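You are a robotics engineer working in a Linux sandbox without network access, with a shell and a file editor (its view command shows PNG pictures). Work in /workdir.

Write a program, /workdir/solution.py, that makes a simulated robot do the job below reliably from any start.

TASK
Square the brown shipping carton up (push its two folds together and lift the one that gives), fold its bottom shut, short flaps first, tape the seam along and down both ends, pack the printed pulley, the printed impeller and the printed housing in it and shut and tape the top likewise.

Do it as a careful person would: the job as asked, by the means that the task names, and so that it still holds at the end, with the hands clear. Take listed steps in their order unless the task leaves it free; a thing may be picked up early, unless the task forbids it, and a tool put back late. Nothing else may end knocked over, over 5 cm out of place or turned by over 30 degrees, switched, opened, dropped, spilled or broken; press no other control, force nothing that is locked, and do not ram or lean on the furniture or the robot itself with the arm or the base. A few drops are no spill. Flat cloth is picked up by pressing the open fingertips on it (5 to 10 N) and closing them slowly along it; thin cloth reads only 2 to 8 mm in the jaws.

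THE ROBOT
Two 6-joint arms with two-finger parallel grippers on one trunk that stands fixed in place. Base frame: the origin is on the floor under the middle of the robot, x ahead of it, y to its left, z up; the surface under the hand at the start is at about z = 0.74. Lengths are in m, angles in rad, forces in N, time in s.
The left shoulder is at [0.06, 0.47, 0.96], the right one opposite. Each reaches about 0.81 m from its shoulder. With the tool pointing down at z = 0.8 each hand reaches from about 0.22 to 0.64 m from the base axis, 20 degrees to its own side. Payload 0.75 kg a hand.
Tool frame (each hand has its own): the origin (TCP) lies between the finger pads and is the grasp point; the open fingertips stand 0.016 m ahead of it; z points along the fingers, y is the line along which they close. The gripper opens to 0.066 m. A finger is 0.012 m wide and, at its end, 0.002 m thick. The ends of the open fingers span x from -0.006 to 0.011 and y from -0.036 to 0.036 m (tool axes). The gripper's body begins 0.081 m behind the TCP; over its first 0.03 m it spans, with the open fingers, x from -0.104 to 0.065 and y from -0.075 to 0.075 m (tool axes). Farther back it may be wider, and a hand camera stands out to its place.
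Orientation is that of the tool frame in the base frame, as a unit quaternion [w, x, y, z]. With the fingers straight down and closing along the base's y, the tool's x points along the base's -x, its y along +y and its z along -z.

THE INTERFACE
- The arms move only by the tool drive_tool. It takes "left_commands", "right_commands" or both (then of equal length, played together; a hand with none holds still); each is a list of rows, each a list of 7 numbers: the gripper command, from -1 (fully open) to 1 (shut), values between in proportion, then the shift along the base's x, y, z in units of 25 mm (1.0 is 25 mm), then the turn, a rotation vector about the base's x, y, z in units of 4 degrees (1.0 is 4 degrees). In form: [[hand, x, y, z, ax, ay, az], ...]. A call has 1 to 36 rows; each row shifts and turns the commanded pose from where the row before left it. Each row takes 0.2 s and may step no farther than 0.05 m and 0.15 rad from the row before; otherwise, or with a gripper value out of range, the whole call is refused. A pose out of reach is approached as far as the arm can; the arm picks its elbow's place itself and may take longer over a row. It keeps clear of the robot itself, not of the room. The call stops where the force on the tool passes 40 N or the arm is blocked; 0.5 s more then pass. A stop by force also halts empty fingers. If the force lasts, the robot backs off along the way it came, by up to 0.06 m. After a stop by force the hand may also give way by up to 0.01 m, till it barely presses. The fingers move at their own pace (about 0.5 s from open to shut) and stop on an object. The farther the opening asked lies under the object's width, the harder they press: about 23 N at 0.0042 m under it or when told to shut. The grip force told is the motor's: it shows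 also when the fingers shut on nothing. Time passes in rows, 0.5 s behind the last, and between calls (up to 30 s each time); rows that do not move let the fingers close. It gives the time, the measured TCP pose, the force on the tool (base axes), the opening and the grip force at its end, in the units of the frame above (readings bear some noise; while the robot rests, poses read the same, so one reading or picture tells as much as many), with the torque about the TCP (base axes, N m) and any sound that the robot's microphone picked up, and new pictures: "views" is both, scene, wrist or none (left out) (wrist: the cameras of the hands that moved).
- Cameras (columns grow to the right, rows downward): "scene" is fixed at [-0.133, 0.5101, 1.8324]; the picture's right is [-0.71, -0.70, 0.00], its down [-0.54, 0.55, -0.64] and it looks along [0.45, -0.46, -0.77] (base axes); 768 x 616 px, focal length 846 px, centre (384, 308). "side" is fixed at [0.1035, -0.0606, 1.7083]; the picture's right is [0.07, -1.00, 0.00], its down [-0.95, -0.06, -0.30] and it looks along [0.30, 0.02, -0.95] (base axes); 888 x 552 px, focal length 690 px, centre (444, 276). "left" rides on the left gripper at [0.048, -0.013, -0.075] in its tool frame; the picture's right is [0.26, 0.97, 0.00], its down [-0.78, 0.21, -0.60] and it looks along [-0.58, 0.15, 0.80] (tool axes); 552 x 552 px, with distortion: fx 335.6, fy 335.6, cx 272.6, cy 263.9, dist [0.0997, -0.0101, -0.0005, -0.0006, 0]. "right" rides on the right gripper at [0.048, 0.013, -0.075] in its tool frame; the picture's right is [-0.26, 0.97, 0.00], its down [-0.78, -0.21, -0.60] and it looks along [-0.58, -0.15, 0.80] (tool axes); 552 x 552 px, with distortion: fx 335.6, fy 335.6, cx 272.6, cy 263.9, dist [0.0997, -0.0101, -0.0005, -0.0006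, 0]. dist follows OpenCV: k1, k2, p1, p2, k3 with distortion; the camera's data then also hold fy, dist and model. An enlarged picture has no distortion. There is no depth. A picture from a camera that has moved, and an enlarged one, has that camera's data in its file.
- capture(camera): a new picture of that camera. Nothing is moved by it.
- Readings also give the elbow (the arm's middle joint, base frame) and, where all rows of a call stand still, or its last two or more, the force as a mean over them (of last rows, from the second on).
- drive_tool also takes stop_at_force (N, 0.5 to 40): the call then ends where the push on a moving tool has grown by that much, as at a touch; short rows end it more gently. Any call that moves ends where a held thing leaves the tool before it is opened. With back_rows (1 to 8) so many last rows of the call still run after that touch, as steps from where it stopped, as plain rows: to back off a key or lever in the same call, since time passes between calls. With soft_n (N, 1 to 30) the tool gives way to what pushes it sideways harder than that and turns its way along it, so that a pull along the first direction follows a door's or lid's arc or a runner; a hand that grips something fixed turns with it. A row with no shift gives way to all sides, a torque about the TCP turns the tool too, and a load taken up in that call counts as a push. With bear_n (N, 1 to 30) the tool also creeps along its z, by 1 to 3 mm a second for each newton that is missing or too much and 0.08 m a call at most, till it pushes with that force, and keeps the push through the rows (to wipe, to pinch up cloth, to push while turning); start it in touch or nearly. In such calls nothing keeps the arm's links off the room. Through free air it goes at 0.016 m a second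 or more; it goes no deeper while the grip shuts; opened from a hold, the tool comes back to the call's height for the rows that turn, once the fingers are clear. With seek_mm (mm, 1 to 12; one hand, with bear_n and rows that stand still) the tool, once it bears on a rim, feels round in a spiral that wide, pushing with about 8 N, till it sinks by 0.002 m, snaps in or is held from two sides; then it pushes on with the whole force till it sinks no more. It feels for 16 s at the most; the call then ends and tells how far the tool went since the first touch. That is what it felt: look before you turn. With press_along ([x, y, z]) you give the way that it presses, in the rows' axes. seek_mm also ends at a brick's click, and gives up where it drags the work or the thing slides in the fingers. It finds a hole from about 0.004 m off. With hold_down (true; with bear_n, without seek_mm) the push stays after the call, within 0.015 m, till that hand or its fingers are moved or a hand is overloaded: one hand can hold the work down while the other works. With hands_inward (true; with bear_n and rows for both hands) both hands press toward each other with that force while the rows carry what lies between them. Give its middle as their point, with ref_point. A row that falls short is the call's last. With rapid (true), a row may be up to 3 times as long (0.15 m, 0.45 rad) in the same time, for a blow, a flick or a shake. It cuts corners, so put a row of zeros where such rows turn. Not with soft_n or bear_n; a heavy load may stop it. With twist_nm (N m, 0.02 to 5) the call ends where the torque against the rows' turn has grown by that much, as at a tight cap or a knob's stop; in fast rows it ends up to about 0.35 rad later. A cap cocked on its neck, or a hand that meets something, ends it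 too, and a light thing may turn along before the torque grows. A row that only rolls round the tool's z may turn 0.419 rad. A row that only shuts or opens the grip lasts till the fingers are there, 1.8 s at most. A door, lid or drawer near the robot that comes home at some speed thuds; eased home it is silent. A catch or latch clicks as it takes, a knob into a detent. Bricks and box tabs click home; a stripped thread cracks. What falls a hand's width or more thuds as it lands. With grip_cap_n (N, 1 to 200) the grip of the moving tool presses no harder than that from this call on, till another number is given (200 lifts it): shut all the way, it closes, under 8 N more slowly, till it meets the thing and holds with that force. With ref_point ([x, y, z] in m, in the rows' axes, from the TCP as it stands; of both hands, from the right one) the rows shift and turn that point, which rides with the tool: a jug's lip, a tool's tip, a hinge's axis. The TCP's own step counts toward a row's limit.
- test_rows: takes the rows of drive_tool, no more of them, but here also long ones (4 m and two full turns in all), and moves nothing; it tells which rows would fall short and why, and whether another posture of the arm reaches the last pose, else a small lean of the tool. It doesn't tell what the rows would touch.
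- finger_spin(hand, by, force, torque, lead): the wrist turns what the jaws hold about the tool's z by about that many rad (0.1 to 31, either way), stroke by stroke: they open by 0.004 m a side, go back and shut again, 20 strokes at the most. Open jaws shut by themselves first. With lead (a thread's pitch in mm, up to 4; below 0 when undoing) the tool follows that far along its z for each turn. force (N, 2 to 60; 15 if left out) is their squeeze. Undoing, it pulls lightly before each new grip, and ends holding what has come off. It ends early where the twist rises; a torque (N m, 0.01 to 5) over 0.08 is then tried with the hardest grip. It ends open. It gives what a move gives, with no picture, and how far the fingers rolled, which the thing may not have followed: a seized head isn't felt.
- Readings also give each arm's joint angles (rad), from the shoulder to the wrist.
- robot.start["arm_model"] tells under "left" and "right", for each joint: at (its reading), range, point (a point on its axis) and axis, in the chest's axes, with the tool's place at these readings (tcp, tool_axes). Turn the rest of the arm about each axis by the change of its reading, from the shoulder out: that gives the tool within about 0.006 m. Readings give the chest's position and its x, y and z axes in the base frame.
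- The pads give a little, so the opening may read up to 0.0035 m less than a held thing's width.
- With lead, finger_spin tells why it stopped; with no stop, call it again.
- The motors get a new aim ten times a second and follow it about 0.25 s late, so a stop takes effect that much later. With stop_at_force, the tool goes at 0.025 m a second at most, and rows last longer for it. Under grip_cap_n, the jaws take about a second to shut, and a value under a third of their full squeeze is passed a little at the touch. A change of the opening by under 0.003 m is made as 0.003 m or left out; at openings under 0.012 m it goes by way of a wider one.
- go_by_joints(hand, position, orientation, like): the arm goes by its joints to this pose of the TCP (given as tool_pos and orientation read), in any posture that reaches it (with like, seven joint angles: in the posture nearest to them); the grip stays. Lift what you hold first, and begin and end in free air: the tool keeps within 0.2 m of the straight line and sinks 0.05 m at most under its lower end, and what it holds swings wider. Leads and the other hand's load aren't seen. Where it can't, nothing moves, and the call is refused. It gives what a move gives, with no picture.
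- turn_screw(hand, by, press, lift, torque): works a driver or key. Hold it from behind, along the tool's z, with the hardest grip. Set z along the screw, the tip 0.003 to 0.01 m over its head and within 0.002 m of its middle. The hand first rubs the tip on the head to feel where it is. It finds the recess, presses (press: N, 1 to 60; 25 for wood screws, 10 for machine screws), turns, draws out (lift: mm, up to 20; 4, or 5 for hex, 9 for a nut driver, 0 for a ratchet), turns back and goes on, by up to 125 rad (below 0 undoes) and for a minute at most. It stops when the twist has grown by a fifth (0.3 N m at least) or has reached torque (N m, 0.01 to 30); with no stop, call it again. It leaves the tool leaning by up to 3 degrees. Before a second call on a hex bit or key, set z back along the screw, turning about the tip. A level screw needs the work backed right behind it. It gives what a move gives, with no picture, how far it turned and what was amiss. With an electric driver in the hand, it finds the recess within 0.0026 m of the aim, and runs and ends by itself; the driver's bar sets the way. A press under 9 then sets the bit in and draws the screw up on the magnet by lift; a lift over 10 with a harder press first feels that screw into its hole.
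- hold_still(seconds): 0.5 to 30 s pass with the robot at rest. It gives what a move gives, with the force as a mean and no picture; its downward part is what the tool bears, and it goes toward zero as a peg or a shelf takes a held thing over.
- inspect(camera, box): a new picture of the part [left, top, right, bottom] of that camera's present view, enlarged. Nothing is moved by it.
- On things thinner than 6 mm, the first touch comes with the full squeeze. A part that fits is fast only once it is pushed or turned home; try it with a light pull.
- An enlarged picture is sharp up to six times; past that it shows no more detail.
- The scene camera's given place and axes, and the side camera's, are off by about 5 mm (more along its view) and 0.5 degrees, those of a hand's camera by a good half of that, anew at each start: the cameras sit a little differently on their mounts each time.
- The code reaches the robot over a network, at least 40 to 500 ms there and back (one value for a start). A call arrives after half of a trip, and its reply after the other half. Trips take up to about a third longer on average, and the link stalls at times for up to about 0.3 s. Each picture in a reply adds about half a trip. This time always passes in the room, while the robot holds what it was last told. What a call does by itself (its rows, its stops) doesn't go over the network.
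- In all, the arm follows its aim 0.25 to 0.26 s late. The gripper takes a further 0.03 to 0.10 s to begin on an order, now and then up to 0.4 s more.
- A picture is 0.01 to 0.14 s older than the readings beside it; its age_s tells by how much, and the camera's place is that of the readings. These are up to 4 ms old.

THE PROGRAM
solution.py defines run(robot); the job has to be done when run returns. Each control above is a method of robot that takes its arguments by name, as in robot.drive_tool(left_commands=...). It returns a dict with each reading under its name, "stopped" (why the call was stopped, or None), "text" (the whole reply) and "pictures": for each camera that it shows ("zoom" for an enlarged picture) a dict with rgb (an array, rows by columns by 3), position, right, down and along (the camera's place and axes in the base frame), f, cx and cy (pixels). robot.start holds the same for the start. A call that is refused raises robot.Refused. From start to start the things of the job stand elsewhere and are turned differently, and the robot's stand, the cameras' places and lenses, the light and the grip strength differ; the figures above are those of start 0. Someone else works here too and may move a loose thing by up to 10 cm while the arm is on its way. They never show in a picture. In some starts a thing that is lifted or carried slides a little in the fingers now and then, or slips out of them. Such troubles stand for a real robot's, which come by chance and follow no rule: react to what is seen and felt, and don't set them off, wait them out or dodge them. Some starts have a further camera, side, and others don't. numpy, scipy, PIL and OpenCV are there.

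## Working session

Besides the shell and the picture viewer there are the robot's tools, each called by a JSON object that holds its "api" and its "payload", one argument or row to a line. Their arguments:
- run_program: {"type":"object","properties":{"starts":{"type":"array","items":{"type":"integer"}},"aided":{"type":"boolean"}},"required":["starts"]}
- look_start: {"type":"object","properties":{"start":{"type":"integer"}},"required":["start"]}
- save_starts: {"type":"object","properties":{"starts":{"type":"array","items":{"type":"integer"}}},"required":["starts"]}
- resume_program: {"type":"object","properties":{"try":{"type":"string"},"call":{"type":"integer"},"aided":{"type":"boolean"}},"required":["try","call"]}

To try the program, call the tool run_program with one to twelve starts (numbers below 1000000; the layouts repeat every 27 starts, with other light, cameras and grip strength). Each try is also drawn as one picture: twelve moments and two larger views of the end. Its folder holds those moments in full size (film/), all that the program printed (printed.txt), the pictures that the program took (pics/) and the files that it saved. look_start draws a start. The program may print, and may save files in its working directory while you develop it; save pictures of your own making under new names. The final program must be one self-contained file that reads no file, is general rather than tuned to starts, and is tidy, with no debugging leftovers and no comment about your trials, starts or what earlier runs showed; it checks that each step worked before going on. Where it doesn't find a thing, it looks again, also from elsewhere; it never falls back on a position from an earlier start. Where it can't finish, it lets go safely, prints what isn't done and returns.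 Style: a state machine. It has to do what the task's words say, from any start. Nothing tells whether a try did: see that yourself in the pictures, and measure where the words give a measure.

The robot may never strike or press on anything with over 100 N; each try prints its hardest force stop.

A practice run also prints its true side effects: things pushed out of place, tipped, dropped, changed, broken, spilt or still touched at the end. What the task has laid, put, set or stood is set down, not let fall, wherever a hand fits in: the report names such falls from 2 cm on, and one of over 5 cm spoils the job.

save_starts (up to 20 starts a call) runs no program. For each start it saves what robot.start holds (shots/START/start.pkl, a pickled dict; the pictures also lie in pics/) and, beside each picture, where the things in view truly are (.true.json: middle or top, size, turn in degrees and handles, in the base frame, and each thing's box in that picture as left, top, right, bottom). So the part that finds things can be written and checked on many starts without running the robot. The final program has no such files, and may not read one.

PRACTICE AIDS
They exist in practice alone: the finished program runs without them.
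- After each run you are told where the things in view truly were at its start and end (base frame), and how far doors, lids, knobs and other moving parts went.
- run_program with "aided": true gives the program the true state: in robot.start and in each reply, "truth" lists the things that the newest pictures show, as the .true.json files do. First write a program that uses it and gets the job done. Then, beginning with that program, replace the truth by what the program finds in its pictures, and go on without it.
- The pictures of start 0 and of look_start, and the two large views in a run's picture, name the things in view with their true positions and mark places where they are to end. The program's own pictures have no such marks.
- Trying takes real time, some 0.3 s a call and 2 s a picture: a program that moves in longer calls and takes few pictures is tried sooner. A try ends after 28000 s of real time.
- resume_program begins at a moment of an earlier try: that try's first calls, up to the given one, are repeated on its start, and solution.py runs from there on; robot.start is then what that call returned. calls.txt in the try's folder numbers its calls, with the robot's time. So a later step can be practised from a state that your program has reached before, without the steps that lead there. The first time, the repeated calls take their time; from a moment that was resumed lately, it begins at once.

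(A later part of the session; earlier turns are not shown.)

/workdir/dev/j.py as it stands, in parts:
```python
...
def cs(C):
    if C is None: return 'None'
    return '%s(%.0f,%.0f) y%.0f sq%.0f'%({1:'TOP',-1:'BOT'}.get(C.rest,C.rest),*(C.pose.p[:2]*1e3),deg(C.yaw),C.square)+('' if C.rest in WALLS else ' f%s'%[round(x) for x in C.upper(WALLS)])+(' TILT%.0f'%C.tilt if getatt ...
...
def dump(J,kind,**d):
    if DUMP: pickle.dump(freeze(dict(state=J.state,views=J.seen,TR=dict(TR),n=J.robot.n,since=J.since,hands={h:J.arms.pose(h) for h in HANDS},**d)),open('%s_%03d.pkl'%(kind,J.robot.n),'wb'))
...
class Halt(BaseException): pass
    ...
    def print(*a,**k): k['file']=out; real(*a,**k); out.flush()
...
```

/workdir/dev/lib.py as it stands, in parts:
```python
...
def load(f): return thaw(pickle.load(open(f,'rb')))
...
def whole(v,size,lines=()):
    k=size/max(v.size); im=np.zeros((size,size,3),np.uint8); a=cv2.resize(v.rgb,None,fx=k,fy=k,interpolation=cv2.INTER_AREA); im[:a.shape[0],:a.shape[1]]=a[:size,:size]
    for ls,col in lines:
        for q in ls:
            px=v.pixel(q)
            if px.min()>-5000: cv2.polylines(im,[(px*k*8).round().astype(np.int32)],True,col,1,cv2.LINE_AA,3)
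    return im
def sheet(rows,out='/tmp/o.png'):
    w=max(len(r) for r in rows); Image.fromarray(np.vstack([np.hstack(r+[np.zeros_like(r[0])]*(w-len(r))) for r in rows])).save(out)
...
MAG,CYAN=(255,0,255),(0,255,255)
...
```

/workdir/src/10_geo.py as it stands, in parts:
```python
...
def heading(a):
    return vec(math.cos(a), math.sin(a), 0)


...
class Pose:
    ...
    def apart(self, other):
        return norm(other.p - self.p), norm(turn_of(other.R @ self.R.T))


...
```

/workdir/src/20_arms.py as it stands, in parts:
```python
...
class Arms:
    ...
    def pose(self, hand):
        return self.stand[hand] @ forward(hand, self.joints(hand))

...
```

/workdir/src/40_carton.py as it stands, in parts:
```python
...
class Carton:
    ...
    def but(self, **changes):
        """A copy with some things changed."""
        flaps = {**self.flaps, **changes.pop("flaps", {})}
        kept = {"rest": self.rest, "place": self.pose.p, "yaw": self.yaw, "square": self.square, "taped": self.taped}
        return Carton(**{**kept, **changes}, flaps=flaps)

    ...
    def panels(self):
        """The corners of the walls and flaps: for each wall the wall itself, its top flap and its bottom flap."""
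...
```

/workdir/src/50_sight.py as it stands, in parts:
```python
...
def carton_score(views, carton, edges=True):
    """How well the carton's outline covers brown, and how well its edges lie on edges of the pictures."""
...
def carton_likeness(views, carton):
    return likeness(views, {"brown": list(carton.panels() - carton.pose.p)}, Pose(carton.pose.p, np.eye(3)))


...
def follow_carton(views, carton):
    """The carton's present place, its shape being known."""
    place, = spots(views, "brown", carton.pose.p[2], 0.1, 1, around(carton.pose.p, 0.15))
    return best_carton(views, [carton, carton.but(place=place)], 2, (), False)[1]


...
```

```bash
cd /workdir; export OMP_NUM_THREADS=1; cat > /tmp/a.py <<'E'
exec(open('/workdir/dev/lib.py').read())
rows=[]
for n in (148,161,176):
    d=load('runs/078_start320/cfind_%03d.pkl'%n); C=d['result'] or d['args'][0][0]; print(n,cs(C),[cs(g) for g in d['args'][0]])
    rows.append([whole(v,480,[(C.panels(),MAG)]) for v in d['views'][:3]])
sheet(rows)
E
python /tmp/a.py; sed -n 436,640p src/70_job.py
```

```text
148 front(473,-229) y107 sq3 ['front(473,-229) y108 sq3']
161 front(405,-111) y92 sq2 ['front(395,-100) y90 sq3', 'front(473,-229) y107 sq3']
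176 front(772,-128) y103 sq2 ['front(772,-128) y103 sq2']
        """Where the flat carton's middle has to lie for the right hand to find room beside the tape gun."""
        gun = max(solid[:, 1].max() for solid in solids_of(GUN, self.gun))
        return vec(self.middle, max(-0.1, gun + 0.14 + (LONG + WIDE) / 2), 0)

    def lies_amiss(self):
        angle, shift = wrap(math.pi / 2 - self.carton.yaw), self.flat_place() - level(self.carton.pose.p)
        return abs(angle) > 0.14 or norm(shift) > 0.025

    def lay(self):
        """Slides the flat carton under the fingertips until its folds face the hands."""
        arms, carton = self.arms, self.carton
        centre = level(carton.pose.p) + EZ * (TABLE + 0.018)
        angle, shift = np.clip(wrap(math.pi / 2 - carton.yaw), -0.8, 0.8), self.flat_place() - level(centre)

        def worth(hand, path):
            return min(arms.ease(hand, [path[0] + EZ * 0.06, *path]), 0.2) - 0.02 * SIDE[hand] * path[0].R[1, 2]

        def easiest(hand, offset, angle, shift):
            point = centre + heading(carton.yaw) * offset
            tools = [tip_at(point, leaning(heading(rad(azimuth)), dip))
                     for azimuth in -SIDE[hand] * np.arange(0, 121, 15) for dip in (80, 67, 54)]
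            paths = [[tool.about(centre, EZ * angle * t) + shift * t for t in np.linspace(0, 1, 9)] for tool in tools]
            return max(paths, key=lambda path: worth(hand, path))

        def plans():
            yield {hand: easiest(hand, 0.11 * SIDE[hand], angle, shift) for hand in HANDS}
            room = self.ground.depth - 0.02 - carton.panels()[..., 0].max()
            for share, hand in itertools.product((1, 0.6, 0.3), HANDS):
                yield {hand: easiest(hand, 0, 0, np.minimum(shift, (room, 1, 1)) * share)}

        paths = next((plan for plan in plans() if min(map(arms.ease, plan, plan.values())) > 0.1), None)
        if paths is None:
            raise Trouble("the flat carton is out of reach")
        arms.swing({hand: paths[hand][0] + EZ * 0.06 if hand in paths else PARK for hand in HANDS})
        self.confirm_carton()
        arms.move({hand: path[0] + EZ * 0.015 for hand, path in paths.items()})
        arms.move({hand: path[0] for hand, path in paths.items()}, step=0.006)
        felt = arms.bear_down({hand: 6 + 4 / len(paths) for hand in paths})
        self.expected, *_ = (carton.moved(path[-1] @ path[0].inverse()) for path in paths.values())
        arms.follow({hand: [pose + felt[hand] for pose in paths[hand]] for hand in paths}, step=0.015, twist=0.06)
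        arms.press({hand: np.zeros(3) for hand in paths})
        arms.shift({hand: EZ * 0.07 for hand in paths}, step=0.025)

    def square_up(self):
        """Pushes the two folds together, lifts the right one, and folds the walls past square so that they stay."""
        arms, carton = self.arms, self.carton
        way = heading(carton.yaw)
        foot = level(carton.panels()[3 * WALLS.index(carton.rest)].mean(0)) - way * LONG / 2 + EZ * TABLE
        squeeze = 16 + 2 * min(self.visits["square_up", 0] - 1, 3)

        def folds(angle, gap=0.0):
            lean, lift, wide = rad(min(angle, 82)), rad(max(angle - 82, 0)), WIDE + 0.003
            return (foot + way * (LONG * math.cos(lift) + CARD + gap) + EZ * (0.0013 + LONG * math.sin(lift)),
                    foot - way * (wide * math.cos(lean) + gap) + EZ * (0.0018 + wide * math.sin(lean)))

        def tools(angle, gap=0.0, rise=0.0):
            left, right = folds(angle, gap)
            thin = axes(slanted(-way, np.interp(angle, [82, 100], [47, 20])), x=-EX)
            broad = leaning(way, np.interp(angle, [15, 85, 135], [55, 40, 25]))
            return {"left": tip_at(left + felt["left"] + EZ * rise, thin),
                    "right": tip_at(right + felt["right"] + EZ * rise, broad, (-0.006, 0, 0))}

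        def fold(first, last, force, step=4):
            across = unit(np.subtract(*folds(last))) * force
            arms.follow({hand: [tools(angle)[hand] for angle in stations(first, last, step)[1:]] for hand in HANDS},
                        push={"left": -across if last > 82 else -way * min(force, 9) - EZ * 12, "right": across})

        start, felt = 2 if carton.square < 10 else carton.square, {hand: np.zeros(3) for hand in HANDS}
        arms.swing(tools(start, 0.012, 0.08))
        self.confirm_carton()
        arms.set_grip({"left": SHUT})
        arms.move(tools(start, 0.012, 0.012), step=0.025)
        arms.settle(HANDS)
        arms.move(tools(start, 0.012), step=0.004)
        grounded = HANDS if start == 2 else ["left"]
        felt.update(arms.bear_down({hand: 10 for hand in grounded}))
        arms.move(tools(start, 0.012, 0.0015), push=NO_PUSH)
        arms.move(tools(start, -0.003, 0.0015), step=0.004)
        arms.move({**tools(start, -0.003), "right": tools(start)["right"]},
                  push={"left": -EZ * 14, "right": -EZ * 6 * (start == 2)})
        if start == 2:
            arms.press({"left": -way * 9 - EZ * 14, "right": way * squeeze - EZ * 8})
            if arms.miss("left")[2] > 0.003:
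                raise Trouble("the left fingertips ride up on the fold")
            fold(2, 14, squeeze, 2)
        fold(max(start, 14), max(start, 35), 9)
        if abs((arms.miss("right") - arms.miss("left")) @ way) > 0.02:
            raise Trouble("the right fold did not come up")
        self.expected = carton.but(place=foot + way * LONG / 2, square=85)
        angles = max(start, 35), 80, 96, 112, 135, 110, 84
        for first, last, force in zip(angles, angles[1:], (6, 7, 7, 8, 4, 1)):
            fold(first, last, force)
        arms.press(NO_PUSH)
        arms.move(tools(82, 0.03, 0.03), step=0.015)
        arms.shift({hand: EZ * 0.1 + way * 0.03 * SIDE[hand] for hand in HANDS})

    def roll(self):
        """Takes the carton between both hands and rolls it until the end to be shut is up, and sets it in place."""
        arms, carton = self.arms, self.carton
        up = carton.pose.R[:, 2] * self.end
        normals = {wall: carton.pose.R @ carton.wall(wall)[2] for wall in WALLS}
        wall = max(WALLS, key=lambda wall: normals[wall][1])
        left, half = unit(level(normals[wall])), (WIDE if wall in LONG_WALLS else LONG) / 2 + CARD
        if left[1] < 0.75:
            raise Trouble("no wall of the carton faces the hands")
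        over = up[2] < -0.5
        angle = -math.pi if over else math.copysign(math.pi / 2, -up[0]) * (carton.rest != self.end)
        start = placed(*carton.pose.p[:2], bearing(left) - math.pi / 2, carton.pose.p[2] + (-0.015 if over else 0.005))
        high = placed(self.middle, 0, 0, TABLE + 0.185)
        rolled = [Pose(high.p, turn(EY * t)) for t in stations(0, angle, 0.5)]
        motion = rolled[-1] @ start.inverse()
        motion += self.stance(carton.moved(motion))[1] - level(high.p)
        turned = carton.moved(motion)
        end = motion @ start + (turned.pose.p - motion @ carton.pose.p) - EZ * 0.002

        def tools(frame, gap=0.0, dip=10):
            dip *= abs(frame.R[2, 2])
            return {hand: tip_at(frame @ (EY * SIDE[hand] * (half + gap)),
                                 axes(slanted(-SIDE[hand] * frame.R[:, 1], dip), x=frame.R[:, 2] * (1 if over else -1)))
                    for hand in HANDS}

        arms.swing(tools(start + EZ * 0.13, 0.05))
        self.confirm_carton()
        arms.move(tools(start, 0.025))
        self.confirm_carton()
        arms.move(tools(start), step=0.008)
        arms.press({hand: -left * 9 * SIDE[hand] for hand in HANDS})
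        self.expected = turned
        arms.move(tools(start + EZ * 0.05, dip=4), step=0.02)
        arms.move(tools(high, dip=0), step=0.02, push={hand: -EY * 9 * SIDE[hand] for hand in HANDS})
        arms.follow({hand: [tools(frame, dip=0)[hand] for frame in rolled] for hand in HANDS}, twist=0.1)
        arms.move(tools(end + EZ * 0.025), step=0.02)
        arms.move(tools(end), step=0.008)
        arms.press(NO_PUSH)
        arms.move(tools(end, 0.03), step=0.015)
        arms.move(tools(end + EZ * 0.14, 0.06, 20))

    def stance(self, carton):
        """The walls that have to face the hands for the next step, and the carton's place for it."""
        if self.end == TOP and len(self.packed) < len(PARTS):
            return LONG_WALLS, vec(self.middle, 0.07, 0)
        if min(carton.upper(SHORT_WALLS)) < LEVEL_ANGLE:
            return SHORT_WALLS, vec(self.middle, 0, 0)
        return LONG_WALLS, vec(0.39 if self.end == TOP else np.clip(self.edge + 0.08, 0.365, 0.38), -0.045, 0)

    def misfit(self):
        """The turn and the shift that would bring the carton into that stance."""
        walls, place = self.stance(self.carton)
        angle = wrap((math.pi / 2 if walls == SHORT_WALLS else 0) - self.carton.yaw, math.pi)
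        return angle, place - level(self.carton.pose.p)

    def stands_amiss(self):
        angle, shift = self.misfit()
        _, place = self.stance(self.carton)
        return abs(angle) > 0.14 or abs(shift[0]) > 0.018 or abs(shift[1]) > (0.035 if place[1] >= 0 else 0.02)

    def turn(self):
        """Takes the carton by an open flap and slides it round."""
        arms, carton = self.arms, self.carton
        least, shift = self.misfit()
        heights, options = self.heights("carton"), []
        walls = [wall for wall in WALLS if abs(carton.flaps[wall, carton.rest]) < 70]
        angles = [least, least - math.copysign(math.pi, least)] if abs(least) > 1.2 else [least]
        for wall, angle, hand, tilt, flip in itertools.product(walls, angles, HANDS, (0, -0.5, 0.5), (1, -1)):
            root, out = carton.hinge(wall)
            flap = carton.flaps[wall, carton.rest]
            along, normal = flap_axes(out, flap)
            grip = Pose(root + along * 0.06, axes(turn(normal * tilt) @ -along, y=normal * flip))
            upright = np.cross(out, EZ) * rad(max(-15 - flap, 0))  # a spread flap is raised on the way
            path = [grip.about(root, upright * min(4 * t, 1)).about(carton.pose.p, EZ * angle * t) + shift * t
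                    for t in np.linspace(0, 1, 13)]
            path = [path[0] - path[0].R[:, 2] * 0.06, *path, path[-1] - path[-1].R[:, 2] * 0.06]
            if (margin := arms.ease(hand, path)) > 0.02:
                room = min(clearance(heights, pose @ HAND_BODY) for pose in path[1::4])
                worth = min(margin, 0.3) + 10 * min(room, 0.04) - abs(flap) / 300 - 0.1 * abs(tilt)
                options.append((worth, hand, angle, path))
        if not options:
            raise Trouble("no flap is within reach")
        _, hand, angle, path = max(options, key=lambda option: option[0])
        self.alone(hand, arms.above(hand, path[0], 0.04))
        self.confirm_carton()
        arms.grip[hand] = opening(0.04)
        arms.move({hand: path[0]})
        arms.move({hand: path[1]}, step=0.02)
        arms.set_grip({hand: SHUT})
        if arms.gap(hand) < 0.001:
            raise Trouble("the fingers have missed the flap")
        self.expected = carton.but(place=carton.pose.p + shift, yaw=carton.yaw + angle)
        arms.follow({hand: path[1:-1]}, step=0.02, twist=0.09)
        arms.set_grip({hand: OPEN})
        arms.move({hand: path[-1]}, step=0.025)

    # ---- the flaps

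    def flaps(self, walls):
        """For each hand the flap on its side: the middle of its crease, its wall's outward normal and its angle."""
        return {hand: (*self.carton.hinge(wall), self.carton.flaps[wall, self.carton.rest])
                for hand, wall in self.carton.facing(walls).items()}

    def reach(self, steps, gap, rise, grips):
        """Brings the fingers in from a gap away; steps(gap) gives a pose and a push for each hand."""
        def tools(gap):
            return {hand: pose for hand, (pose, _) in steps(gap).items()}

        arms, hover = self.arms, {hand: pose + EZ * rise for hand, pose in tools(gap).items()}
```

View /tmp/o.png

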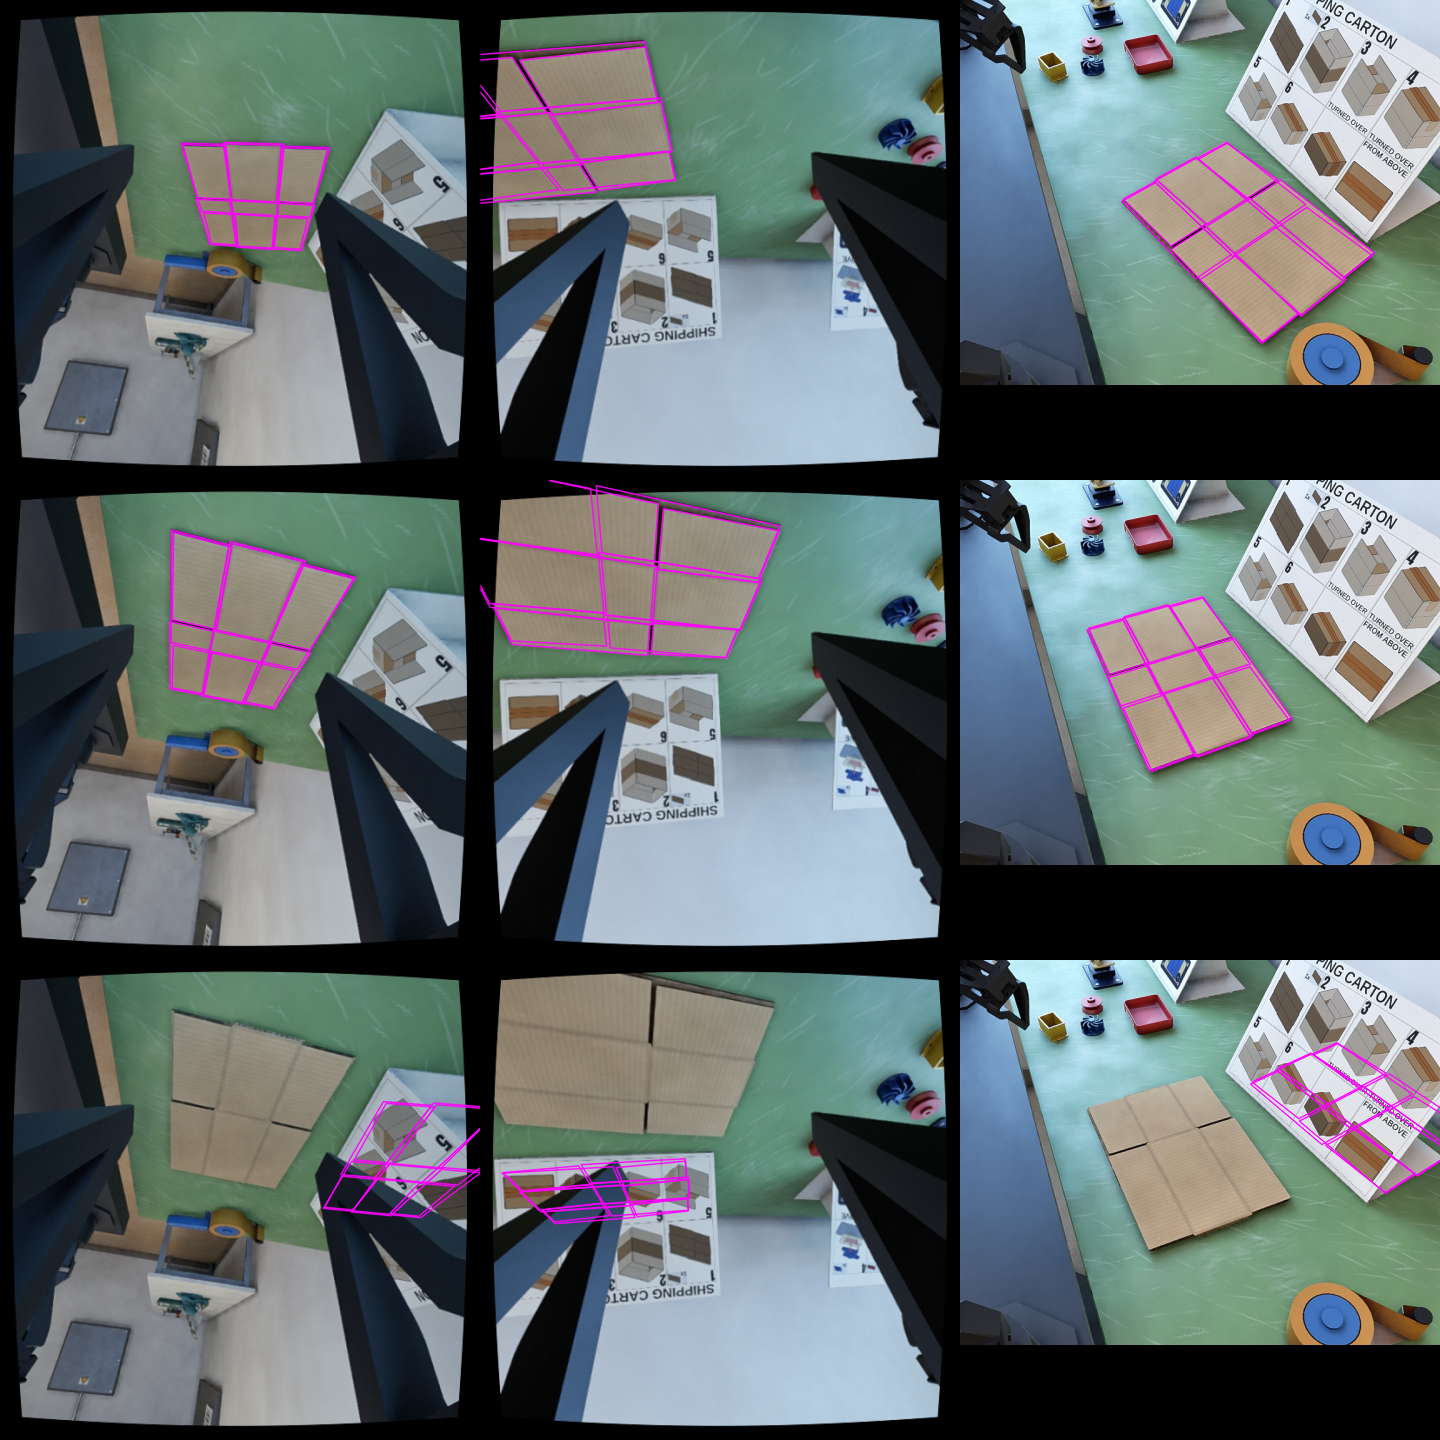

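```bash
cd /workdir; export OMP_NUM_THREADS=1; ls runs/078_start320/cfollow* runs/078_start322/cfollow*; cat src/30_cams.py | sed -n 1,175p; cat > /tmp/a.py <<'E'
exec(open('/workdir/dev/lib.py').read())
rows=[]
for r in ('320','322'):
  row=[]
  for f in sorted(glob.glob('runs/078_start%s/cfollow*'%r))[-3:]:
    d=load(f); C=d['result']; G=d['args'][0]; print(f,cs(C),cs(G),C.apart(G),carton_likeness(d['views'],C),carton_likeness(d['views'],G))
    row+=[whole(v,520,[(C.panels(),MAG),(G.panels(),CYAN)])[:420] for v in d['views'][:1]]
  rows.append(row)
sheet(rows)
E
python /tmp/a.py
```

```text
runs/078_start320/cfollow_135.pkl
runs/078_start320/cfollow_150.pkl
runs/078_start320/cfollow_163.pkl
runs/078_start322/cfollow_092.pkl
runs/078_start322/cfollow_105.pkl
runs/078_start322/cfollow_134.pkl
runs/078_start322/cfollow_136.pkl
runs/078_start322/cfollow_152.pkl
runs/078_start322/cfollow_177.pkl
runs/078_start322/cfollow_192.pkl
runs/078_start322/cfollow_207.pkl
runs/078_start322/cfollow_222.pkl
runs/078_start322/cfollow_237.pkl
runs/078_start322/cfollow_252.pkl
# ----------------------------------------------------------------- cameras

COLOURS = {  # lowest and highest hue in degrees, least saturation
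    "table": (75, 203, 0.15), "surely table": (75, 203, 0.2), "brown": (15, 55, 0.1), "red": (-70, 10, 0.2),
    "yellow": (37, 72, 0.42), "navy": (214, 250, 0.52), "orange": (22, 39, 0.42), "blue": (205, 224, 0.45),
    "tape": (18, 48, 0.45)}


class View:
    """One picture, freed of its distortion, with its camera's lens and true pose."""

    def __init__(self, name, picture, arms, edge=0.0):
        self.name, self.rgb, self.layers, self.edge = name, np.ascontiguousarray(picture["rgb"]), {}, edge
        self.robot = [solid for hand in HANDS for solid in arm_solids(hand, arms.joints(hand), arms.gap(hand))]
        self.focal = vec(picture["f"], picture.get("fy") or picture["f"])
        self.centre = vec(picture["cx"], picture["cy"]) - 0.5
        self.size = np.array(self.rgb.shape[1::-1])
        if picture.get("dist") is not None:
            lens = np.vstack([np.column_stack([np.diag(self.focal), self.centre]), EZ])
            self.rgb = cv2.undistort(self.rgb, lens, np.asarray(picture["dist"], float))
        R = np.column_stack([picture[key] for key in ("right", "down", "along")])
        self.pose = self.told = Pose(picture["position"], Rotation.from_matrix(R).as_matrix())
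        self.joints = {hand: arms.told_joints(hand) for hand in HANDS}
        if name in HANDS:
            self.mount = forward(name, self.joints[name]).inverse() @ self.told

    def correct(self, arms, mounts):
        """Puts the camera where it truly is, given the errors of the arms and of the cameras' mounts."""
        name, pose = self.name, self.told
        if name in HANDS:
            pose = arms.stand[name] @ forward(name, self.joints[name] + arms.zero[name]) @ self.mount
        self.pose = pose @ mounts.get(name, STILL)
        return self

    def pixel(self, points):
        """Where points show; those behind the camera land far outside."""
        d = (np.asarray(points, float) - self.pose.p) @ self.pose.R
        px = d[..., :2] / np.maximum(d[..., 2:], 0.01) * self.focal + self.centre
        return np.where(d[..., 2:] > 0.01, np.clip(px, -1e4, 1e4), -1e4)

    def ray(self, pixels):
        n = (np.asarray(pixels, float) - self.centre) / self.focal
        return np.concatenate([n, np.ones(n.shape[:-1] + (1,))], -1) @ self.pose.R.T

    def sample(self, image, points, blend=cv2.INTER_LINEAR):
        """The image's values at a grid of points; zero outside the picture."""
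        px = self.pixel(points).astype(np.float32)
        return cv2.remap(image, px[..., 0], px[..., 1], blend)

    def mask(self, colour):
        """1 where the picture has that colour, else 0."""
        if colour not in self.layers:
            smooth = cv2.GaussianBlur(self.rgb.astype(np.float32), (0, 0), 0.8)
            hue, saturation, value = cv2.split(cv2.cvtColor(smooth, cv2.COLOR_RGB2HSV))
            if colour == "grey":
                fits = (saturation < 0.2) & (value > 50)
            else:
                low, high, least = COLOURS[colour]
                fits = ((hue - low) % 360 < high - low) & (saturation > least) & (saturation * value > 9)
            if colour == "brown":  # in a strong light card looks grey, which can be told only against the table
                x, y = self.backdrop()
                fits |= (saturation < 0.15) & (value > 85) & (x > 0.27) & (x < 0.57) & (np.abs(y) < 0.6)
            self.layers[colour] = fits.astype(np.float32)
        return self.layers[colour]

    def backdrop(self):
        """For each pixel the x and y at which its ray meets the table's plane."""
        rays = self.ray(np.stack(np.meshgrid(*map(np.arange, self.size)), -1))
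        return np.moveaxis(self.pose.p + rays * (TABLE - self.pose.p[2]) / np.minimum(rays[..., 2:], -1e-3), -1, 0)[:2]

    def clear(self):
        """0 where the robot's own arms are in the picture, else 1."""
        if "clear" not in self.layers:
            self.layers["clear"] = np.ones(self.size[::-1], np.float32)
            for solid in self.robot:
                window, mask = self.outline([solid], 4)
                self.layers["clear"][window] *= 1 - cv2.dilate(mask, box_kernel(9))
        return self.layers["clear"]

    def evidence(self, colour):
        """How much each pixel speaks for a thing of that colour: the table rules it out, anything else may hide it."""
        if ("for", colour) not in self.layers:
            doubt, seen, clear = 0.15, self.mask(colour), self.clear()
            if colour == "brown":  # the robot and the floor round the table may look like card too
                x, y = self.backdrop()
                trust = np.where(clear * x > self.edge, np.where(np.abs(y) < 0.62, 1, 0.2), 0.05)
                doubt, seen = 0.03, seen * trust.astype(np.float32)
            self.layers["for", colour] = (1 + doubt) * seen - (1 - doubt) * self.mask("surely table") * clear - doubt
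        return self.layers["for", colour]

    def slopes(self):
        """The products xx, xy and yy of the picture's slopes in colour."""
        if "slopes" not in self.layers:
            light = cv2.GaussianBlur(np.log(self.rgb.astype(np.float32) + 25), (0, 0), 1.2)
            x, y = (cv2.Sobel(light, -1, k, 1 - k, scale=1 / 8) for k in (1, 0))
            products = np.stack([(a * b).mean(-1) for a, b in ((x, x), (x, y), (y, y))], -1)
            self.layers["slopes"] = products * self.clear()[..., None]
        return self.layers["slopes"]

    def outline(self, solids, margin=0):
        """The pixels that some convex solids cover, as a window of the picture and a mask in it."""
        corners = [self.pixel(solid) for solid in solids]
        every = np.concatenate(corners)
        low = np.clip(every.min(0).astype(int) - margin, 0, self.size)
        high = np.clip(every.max(0).astype(int) + margin + 2, 0, self.size)
        if (high <= low).any() or every.min() <= -1e4:
            return np.s_[:1, :1], np.zeros((1, 1), np.uint8)
        mask = np.zeros((high - low)[::-1], np.uint8)
        for px in corners:
            cv2.fillConvexPoly(mask, cv2.convexHull(np.round((px - low) * 8).astype(np.int32)), 1, shift=3)
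        return np.s_[low[1]:high[1], low[0]:high[0]], mask


class Map:
    """A grid over the table, rows along x and columns along y."""

    def __init__(self, cell, xs=(0.12, 0.84), ys=(-0.8, 0.7)):
        self.cell, self.corner = cell, vec(xs[0], ys[0])
        self.xy = np.stack(np.meshgrid(np.arange(*xs, cell), np.arange(*ys, cell), indexing="ij"), -1)

    def at(self, z):
        return np.concatenate([self.xy, np.full(self.xy.shape[:2] + (1,), z)], -1)

    def index(self, point):
        i = np.round((np.asarray(point)[..., :2] - self.corner) / self.cell).astype(int)
        return np.clip(i[..., 0], 0, self.xy.shape[0] - 1), np.clip(i[..., 1], 0, self.xy.shape[1] - 1)


def box_kernel(n):
    return np.ones((n, n), np.uint8)


class Calibration:
    """Finds the errors of the joints' zeros, the arms' stands and the cameras' mounts from the table's grain."""

    GRID = Map(0.00125)
    PATCH = 22

    def __init__(self, views):
        self.views = views
        self.names = sorted({view.name for view in views})
        spread = [[0.02, 0.01, 0.01, 0.05, 0.04, 0.05]] * 2 + [[0.0025] * 3 + [0.007, 0.007, 0.001]] * 2
        spread += [[0.003] * 3 + [0.005] * 3 if name in HANDS else [0.006] * 3 + [0.009] * 3 for name in self.names]
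        self.spread = np.concatenate(spread)
        self.values = np.zeros(len(self.spread))
        self.apply(self.values)

    def apply(self, values):
        parts = values.reshape(-1, 6)
        self.zero, self.mounts = dict(zip(HANDS, parts)), dict(zip(self.names, map(nudge, parts[4:])))
        self.stand = {hand: STILL.about(SHOULDER[hand], part[3:]) + part[:3] for hand, part in zip(HANDS, parts[2:])}
        for view in self.views:
            view.correct(self, self.mounts)

    def grain(self, view):
        """The table's grain as seen from straight above, and where it is seen."""
        points = self.GRID.at(TABLE)
        green = cv2.morphologyEx(view.mask("table").astype(np.uint8), cv2.MORPH_CLOSE, box_kernel(5))
        seen = view.sample(cv2.erode(green, box_kernel(5)), points, cv2.INTER_NEAREST).astype(np.float32)
        seen *= np.linalg.norm(points - view.pose.p, axis=-1) * 0.45 < view.pose.p[2] - TABLE
        light = view.sample(np.log(cv2.GaussianBlur(view.rgb.sum(-1).astype(np.float32), (0, 0), 0.7) + 20), points)
        fine, coarse = (cv2.GaussianBlur(light * seen, (0, 0), s) / (cv2.GaussianBlur(seen, (0, 0), s) + 1e-3)
                        for s in (0.9, 3.5))
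        return np.clip((fine - coarse) * seen, -0.1, 0.1), cv2.blur(seen, (2 * self.PATCH + 1,) * 2)

    def match(self, a, b, reach, stride):
        """Points of the map a and where their grain lies on the map b."""
        (grain_a, cover_a), (grain_b, cover_b) = a, b
        w, pairs = self.PATCH, []
        wide = cv2.copyMakeBorder(grain_b, reach, reach, reach, reach, cv2.BORDER_CONSTANT)
        usable = (cover_a > 0.85) & (cover_b > (0.4 if reach > 20 else 0.8))
        for i, j in np.argwhere(usable[w:-w:stride, w:-w:stride]) * stride + w:
            score = cv2.matchTemplate(wide[i - w:i + w + 2 * reach + 1, j - w:j + w + 2 * reach + 1],
                                      grain_a[i - w:i + w + 1, j - w:j + w + 1], cv2.TM_CCORR)
            m, n = np.unravel_index(score.argmax(), score.shape)
runs/078_start320/cfollow_135.pkl front(473,-229) y108 sq3 front(460,-287) y108 sq3 0.0593316947339281 0.9826217889785767 0.5191091895103455
runs/078_start320/cfollow_150.pkl front(473,-230) y107 sq3 front(473,-229) y107 sq3 0.0010000000000000009 0.9821693301200867 0.9827383756637573
runs/078_start320/cfollow_163.pkl front(772,-128) y103 sq2 front(405,-111) y92 sq2 0.40399603646758364 0.2487705796957016 0.9528517127037048
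runs/078_start322/cfollow_222.pkl BOT(374,31) y100 sq86 f[0, 20, 0, 22] BOT(390,19) y89 sq86 f[0, 20, 0, 22] 0.04352650420962584 0.3096005618572235 0.29798707365989685
runs/078_start322/cfollow_237.pkl BOT(386,24) y94 sq86 f[0, 19, 0, 22] BOT(389,19) y89 sq86 f[0, 19, 0, 22] 0.015974458785650902 0.2993640899658203 0.2951067388057709
runs/078_start322/cfollow_252.pkl BOT(386,25) y94 sq86 f[0, 20, 0, 22] BOT(389,19) y89 sq86 f[0, 20, 0, 22] 0.018309137481910518 0.30013635754585266 0.2942161560058594
```

View /tmp/o.png

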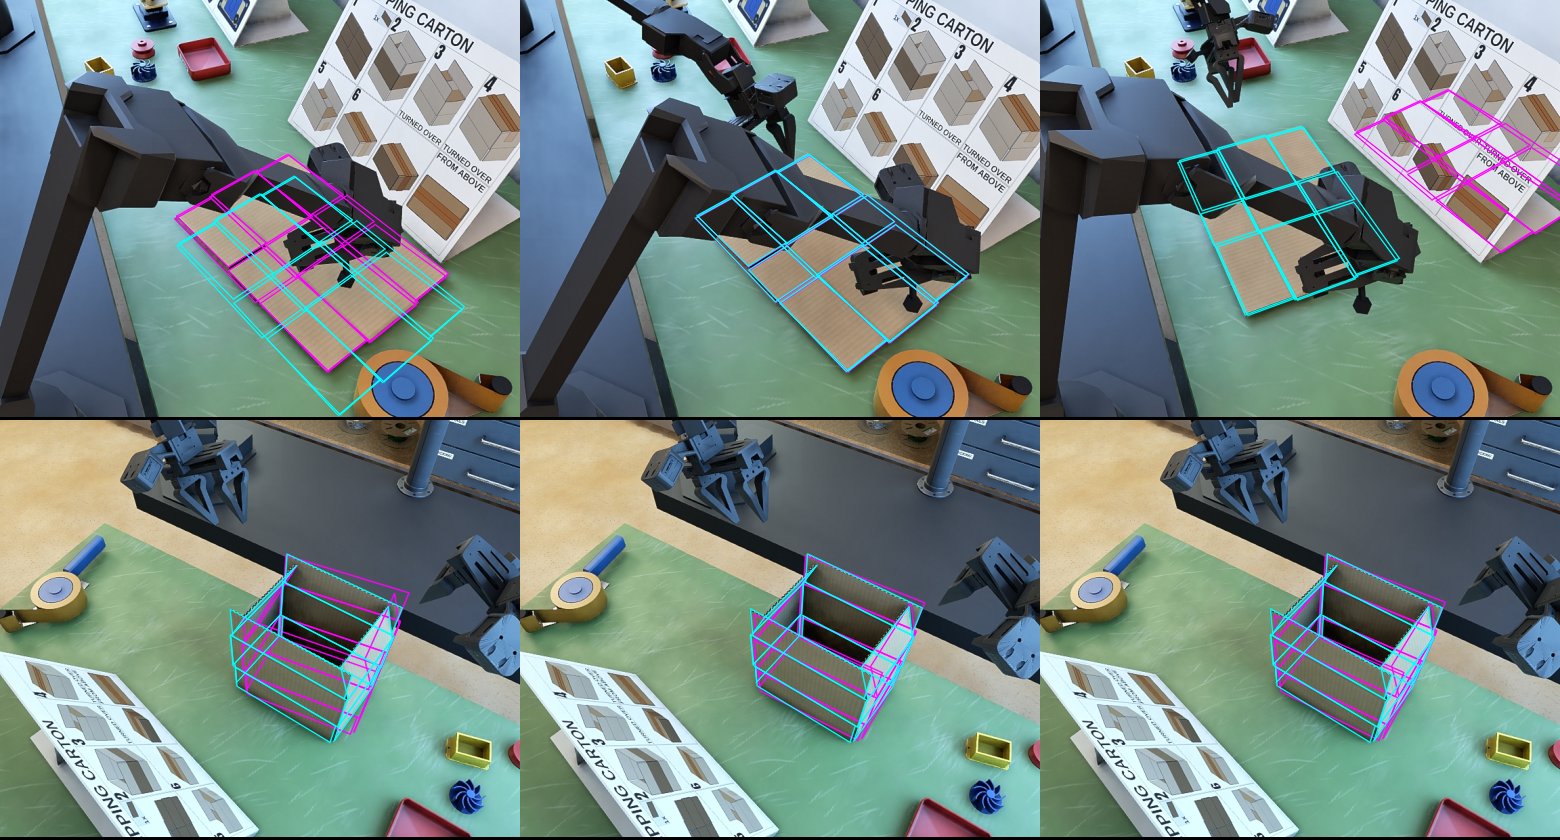

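```bash
cd /workdir; export OMP_NUM_THREADS=1; sed -n 634,765p src/70_job.py; cat > /tmp/cf.py <<'E'
exec(open('/workdir/dev/lib.py').read())
rng=np.random.default_rng(int(sys.argv[1])); out=[]
fs=[f for r in sys.argv[2:] for f in sorted(glob.glob('/workdir/runs/%s*/cfollow*'%r))]
for f in fs[int(sys.argv[1])::2]:
    d=load(f); G=d['args'][0]; V=d['views']
    if len(V)>1 and d['result'].apart(G)>.012: continue
    for vs in ([V,V[:1]] if len(V)>1 else [V]):
        if len(vs)>1 and rng.random()<.6: continue
        for sh in (0,rng.choice([.02,.035,.06,.1])):
            B=G.but(place=G.pose.p+heading(rng.uniform(0,6.28))*sh); C=follow_carton(vs,B)
            out.append((f[14:],d['state'],len(vs),sh,C.apart(B),C.apart(G),carton_likeness(vs,B),carton_likeness(vs,C),carton_score(vs,B),carton_score(vs,C)))
pickle.dump(out,open('/tmp/cf%s.pkl'%sys.argv[1],'wb'))
E
(timeout 500 python /tmp/cf.py 0 078 077 075 & timeout 500 python /tmp/cf.py 1 078 077 075; wait)
```

```text
    def reach(self, steps, gap, rise, grips):
        """Brings the fingers in from a gap away; steps(gap) gives a pose and a push for each hand."""
        def tools(gap):
            return {hand: pose for hand, (pose, _) in steps(gap).items()}

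        arms, hover = self.arms, {hand: pose + EZ * rise for hand, pose in tools(gap).items()}
        arms.swing({hand: arms.above(hand, pose, 0.11 - rise) for hand, pose in hover.items()})
        self.confirm_carton()
        arms.move(hover)
        arms.grip.update(grips)
        arms.move(tools(0.013))
        arms.settle(HANDS)
        arms.move(tools(0), step=0.006)

    def bend(self, steps, first, last):
        """Leads the hands through flap angles; steps(angle) gives a pose and a push for each hand."""
        rows = [steps(angle) for angle in stations(first, last, 5)]
        self.arms.follow({hand: [row[hand][0] for row in rows] for hand in HANDS},
                         pushes={hand: [row[hand][1] for row in rows] for hand in HANDS})
        if max(norm(self.arms.miss(hand)) for hand in HANDS) > 0.025:
            raise Trouble("a flap does not follow the fingers")

    def fold_short(self):
        """Folds both short flaps far into the carton with one finger each, so that they spring back to level."""
        def touch(hand, angle, gap, torque):
            root, out, _ = flaps[hand]
            lever, (along, normal) = np.interp(angle, [50, 90, 150], [0.062, 0.05, 0.046]), flap_axes(out, angle)
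            dip = np.interp(angle, [0, 60, 120, 155], [55, 69, 69, 80])
            R = axes(slanted(-out, dip), x=-np.cross(out, EZ) * SIDE[hand])
            pose = tip_at(root + along * lever + normal * (CARD / 2 + gap), R, (0, -0.034 * np.sign(R[:, 1] @ out), 0))
            return pose, -normal * torque / lever * np.interp(angle, [0, 50], [0.5, 1])

        def folding(angle, gap=0.0):
            return {hand: touch(hand, max(angle, flaps[hand][2]), gap, 0.33) for hand in HANDS}

        flaps = self.flaps(SHORT_WALLS)
        first = min(angle for *_, angle in flaps.values())
        self.reach(lambda gap: folding(first, gap), 0.05, 0.04, {hand: OPEN for hand in HANDS})
        self.expected = self.carton.but(flaps={(wall, self.carton.rest): 90 for wall in SHORT_WALLS})
        self.bend(folding, first, 100)
        self.bend(folding, 100, 153)
        self.bend(lambda angle: {hand: touch(hand, angle, 0, 0) for hand in HANDS}, 148, 75)
        self.arms.shift({hand: EZ * 0.1 + EY * 0.04 * SIDE[hand] for hand in HANDS})

    def spread(self):
        """Bends the long flaps outward, so that a hand fits between them."""
        def touch(hand, angle, gap, torque):
            root, out, _ = flaps[hand]
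            along, normal = flap_axes(out, angle)
            R = axes(slanted(-out, np.interp(-angle, [0, 90], [86, 65])), x=-np.cross(out, EZ) * SIDE[hand])
            pose = tip_at(root + along * 0.058 - normal * (CARD / 2 + gap), R, (0, -0.033 * np.sign(R[:, 1] @ out), 0))
            return pose, normal * torque / 0.058 * np.interp(-angle, [0, 50], [0.5, 1])

        def spreading(angle, gap=0.0):
            return {hand: touch(hand, min(angle, flaps[hand][2]), gap, 0.33) for hand in HANDS}

        flaps = self.flaps(LONG_WALLS)
        first = max(angle for *_, angle in flaps.values())
        self.reach(lambda gap: spreading(first, gap), 0.013, 0.06, {hand: OPEN for hand in HANDS})
        self.expected = self.carton.but(flaps={(wall, TOP): -47 for wall in LONG_WALLS})
        self.bend(spreading, first, -90)
        self.bend(lambda angle: {hand: touch(hand, angle, 0.004, 0) for hand in HANDS}, -88, -40)
        self.arms.shift({hand: EZ * 0.1 for hand in HANDS})

    def fold_long(self):
        """Folds the right flap shut while the left hand backs the wall, then the left flap while the right hand sits
        astride the rim. The left hand's fingers end astride the seam, where they hold both flaps."""
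        def touch(hand, angle, gap=0.0):
            root, out, rest = flaps[hand]
            ahead, (along, normal) = np.cross(out, EZ) * SIDE[hand], flap_axes(out, angle)
            if hand == "right":
                R = axes(slanted(-out, np.interp(angle, [-47, 0, 60, 90], [10, 45, 57, 50])), x=-ahead)
                lever, aside, corner = 0.051, 0.015, (0, 0.034, 0)
            else:
                first = axes(slanted(-out, 50 + min(angle, 0)), x=-ahead)
                last = leaning(turn(-EZ * rad(10)) @ ahead, 55)
                R = Pose(root, first).toward(Pose(root, last), np.interp(angle, [10, 80], [0, 1])).R
                lever, aside = 0.058, -np.interp(angle, [10, 40], [0.02, 0.03])
                corner = (np.interp(angle, [10, 40], [0, 0.006]), 0.019, 0)
            pose = tip_at(root + along * lever + ahead * aside + normal * (CARD / 2 + gap), R, corner)
            return pose, -normal * np.interp(angle - min(rest, 30), [0, 55], [0.09, 0.39]) / lever

        def right_flap(angle, gap=0.0):
            (root, out, rest), (pose, push) = flaps["left"], touch("right", angle, gap)
            wall = root + np.cross(out, EZ) * 0.015 - EZ * 0.012 + out * (CARD / 2 + 1.6 * gap)
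            return {"right": (pose, push), "left": (tip_at(wall, touch("left", min(rest, -20))[0].R), -level(push))}

        def left_flap(angle):
            pose, push = touch("left", angle)
            return {"left": (pose, push), "right": (touch("right", 90)[0], -0.7 * level(push) - EZ * 10)}

        arms, carton, flaps = self.arms, self.carton, self.flaps(LONG_WALLS)
        self.reach(lambda gap: right_flap(flaps["right"][2], gap), 0.05, 0.03, {"left": SHUT, "right": OPEN})
        self.bend(right_flap, flaps["right"][2], 90)
        arms.press({"left": np.zeros(3), "right": -EZ * 10})
        arms.shift({"left": flaps["left"][1] * 0.05})
        for gap, grip in ((0.05, SHUT), (0.013, opening(0.036)), (0, opening(0.036))):
            arms.grip["left"] = grip
            arms.move({"left": touch("left", flaps["left"][2], gap)[0]}, step=0.008 + gap / 2)
        self.bend(left_flap, flaps["left"][2], 90)
        arms.press({"left": -EZ * 16, "right": np.zeros(3)})
        arms.shift({"right": vec(0, -0.08, 0.06)})
        arms.grip["right"] = OPEN
        arms.swing({"right": peering("right", carton.pose.p, 90, 40, 0.45)})
        shut = carton.but(square=90, flaps={(wall, carton.rest): 90 for wall in WALLS})
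        seen = fit_carton(self.pictures(["right"]), shut, LONG_WALLS)[1]
        self.carton = self.expected = seen
        if min(seen.upper(LONG_WALLS)) < SHUT_ANGLE:
            raise Trouble("the long flaps are not held shut")
        return "take_gun"

    def hold_shut(self):
        """Sets the left hand's fingers astride the seam of flaps that a first length of tape holds down."""
        arms = self.arms
        astride = self.carton.seam() @ tip_at(vec(-0.03, 0.019, 0), leaning(heading(rad(-10)), 55), (0.006, 0.019, 0))
        arms.grip["left"] = opening(0.036)
        self.alone("left", arms.above("left", astride, 0.1))
        self.confirm_carton()
        arms.move({"left": astride + EZ * 0.035})
        arms.settle(["left"])
        arms.move({"left": astride}, step=0.008, push={"left": -EZ * 8})
        arms.press({"left": -EZ * 16})
        return "take_gun"

    # ---- the tape

    @staticmethod
    def gun_arc(gun, shares):
        """The hand lifts the handle while the roller stays on the table, so that the gun swings in the fingers."""
        grip = gun @ gun_hold(90, -0.048, 0.025)
        lifts = [gun.R @ vec(1 - math.cos(0.6 * t), 0, math.sin(0.6 * t)) * 0.2 for t in shares]
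```

```bash
cd /workdir; cat > /tmp/b.py <<'E'
import pickle,numpy as np
o=pickle.load(open('/tmp/cf0.pkl','rb'))+pickle.load(open('/tmp/cf1.pkl','rb')); print(len(o))
print('false alarms')
for r in o:
    if r[3]==0 and r[4]>.012: print(r[0],r[1],r[2],'ap %.3f'%r[4],'like %.2f %.2f score %.0f %.0f'%r[6:])
for nv in (1,2):
  for sh in (.02,.035,.06,.1):
    a=np.array([r[4:] for r in o if r[2]==nv and r[3]==sh])
    print(nv,sh,len(a),'seen %.2f'%(a[:,0]>.012).mean(),'right %.2f'%(a[:,1]<.012).mean(),'dlike pct',np.percentile(a[:,3]-a[:,2],[0,2,10,50]).round(2),'ratio',np.percentile(a[:,5]/np.maximum(a[:,4],1),[0,2,10,50]).round(2))
E
python /tmp/b.py
```

```text
744
false alarms
078_start318/cfollow_335.pkl pack 1 ap 0.080 like 0.64 0.97 score 12370 31945
078_start321/cfollow_174.pkl square_up 1 ap 0.014 like 0.00 0.00 score -395 -384
078_start322/cfollow_192.pkl fold_short 1 ap 0.021 like 0.30 0.30 score 11927 8143
078_start322/cfollow_222.pkl fold_short 1 ap 0.044 like 0.30 0.31 score 11684 6427
078_start322/cfollow_252.pkl fold_short 1 ap 0.018 like 0.29 0.30 score 11832 7991
078_start337/cfollow_260.pkl fold_long 1 ap 0.033 like 0.50 0.44 score 1204 1469
077_start309/cfollow_367.pkl pack 1 ap 0.060 like 0.00 0.00 score -247 -197
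077_start309/cfollow_426.pkl pack 1 ap 0.057 like 0.00 0.00 score -251 -202
077_start312/cfollow_322.pkl roll 1 ap 0.014 like 0.33 0.33 score 6100 6590
077_start312/cfollow_369.pkl pack 1 ap 0.089 like 0.00 0.00 score -803 -757
077_start312/cfollow_425.pkl pack 1 ap 0.073 like 0.00 0.00 score -853 -796
075_start271/cfollow_361.pkl roll 1 ap 0.246 like 0.04 0.23 score -1246 929
075_start271/cfollow_580.pkl turn 1 ap 0.199 like 0.00 0.48 score -954 1162
075_start271/cfollow_612.pkl fold_long 1 ap 0.604 like 0.00 0.73 score -766 2209
075_start277/cfollow_200.pkl fold_short 1 ap 0.076 like 0.60 0.89 score 34446 79289
075_start280/cfollow_423.pkl pack 1 ap 0.029 like 0.68 0.85 score 19810 33006
075_start283/cfollow_142.pkl lay 1 ap 0.065 like 0.83 0.98 score 12981 21857
075_start292/cfollow_238.pkl roll 1 ap 0.051 like 0.62 0.98 score 10566 29887
075_start292/cfollow_640.pkl turn 1 ap 0.087 like 0.58 0.84 score 9325 26365
078_start320/cfollow_135.pkl lay 1 ap 0.059 like 0.52 0.98 score 4410 26519
078_start320/cfollow_163.pkl square_up 1 ap 0.404 like 0.95 0.25 score 3252 9372
078_start322/cfollow_177.pkl fold_short 1 ap 0.019 like 0.30 0.30 score 11789 8054
078_start322/cfollow_207.pkl fold_short 1 ap 0.044 like 0.30 0.31 score 11819 6548
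078_start322/cfollow_237.pkl fold_short 1 ap 0.016 like 0.30 0.30 score 11863 8100
077_start309/cfollow_316.pkl roll 1 ap 0.032 like 0.31 0.42 score 6536 6873
077_start309/cfollow_397.pkl pack 1 ap 0.060 like 0.00 0.00 score -214 -166
077_start309/cfollow_443.pkl turn 1 ap 0.054 like 0.00 0.00 score -185 -143
077_start312/cfollow_397.pkl pack 1 ap 0.069 like 0.00 0.00 score -825 -776
077_start312/cfollow_442.pkl turn 1 ap 0.065 like 0.00 0.00 score -829 -781
077_start312/cfollow_474.pkl turn 1 ap 0.289 like 0.00 0.00 score -801 -655
075_start271/cfollow_169.pkl roll 1 ap 0.535 like 0.90 0.20 score 507 8035
075_start271/cfollow_226.pkl turn 1 ap 0.456 like 0.00 0.19 score -1042 1699
075_start271/cfollow_358.pkl roll 1 ap 0.242 like 0.00 0.23 score -384 889
075_start274/cfollow_139.pkl roll 1 ap 0.064 like 0.75 0.99 score 22777 41587
075_start277/cfollow_095.pkl lay 1 ap 0.045 like 0.58 0.88 score 17622 33113
075_start277/cfollow_166.pkl roll 1 ap 0.058 like 0.60 0.91 score 35068 77660
075_start277/cfollow_593.pkl turn 1 ap 0.257 like 0.88 0.55 score 19566 21724
075_start280/cfollow_157.pkl square_up 1 ap 0.042 like 0.69 0.98 score 20682 36404
075_start280/cfollow_202.pkl roll 1 ap 0.060 like 0.67 0.92 score 15097 30687
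075_start283/cfollow_219.pkl fold_short 1 ap 0.041 like 0.61 0.84 score 10532 16839
075_start292/cfollow_481.pkl pack 1 ap 0.081 like 0.65 0.93 score 9675 25001
1 0.02 65 seen 1.00 right 0.85 dlike pct [-0.3  -0.15  0.08  0.16] ratio [1.17 1.2  1.32 1.5 ]
1 0.035 82 seen 1.00 right 0.89 dlike pct [-0.17 -0.    0.12  0.26] ratio [-200.45  -71.39    1.54    2.07]
1 0.06 74 seen 0.99 right 0.80 dlike pct [0.   0.   0.14 0.32] ratio [-775.88 -181.53    1.64    2.7 ]
1 0.1 77 seen 1.00 right 0.77 dlike pct [-0.04  0.    0.11  0.45] ratio [-796.52 -445.35    2.23    7.41]
2 0.02 18 seen 1.00 right 1.00 dlike pct [0.07 0.08 0.09 0.14] ratio [1.22 1.23 1.28 1.44]
2 0.035 19 seen 1.00 right 1.00 dlike pct [0.13 0.14 0.18 0.25] ratio [1.45 1.5  1.62 2.21]
2 0.06 14 seen 1.00 right 1.00 dlike pct [0.2  0.22 0.27 0.41] ratio [1.68 1.82 2.31 4.09]
2 0.1 23 seen 1.00 right 1.00 dlike pct [0.19 0.24 0.36 0.49] ratio [ 3.15  3.19  4.15 15.35]
```

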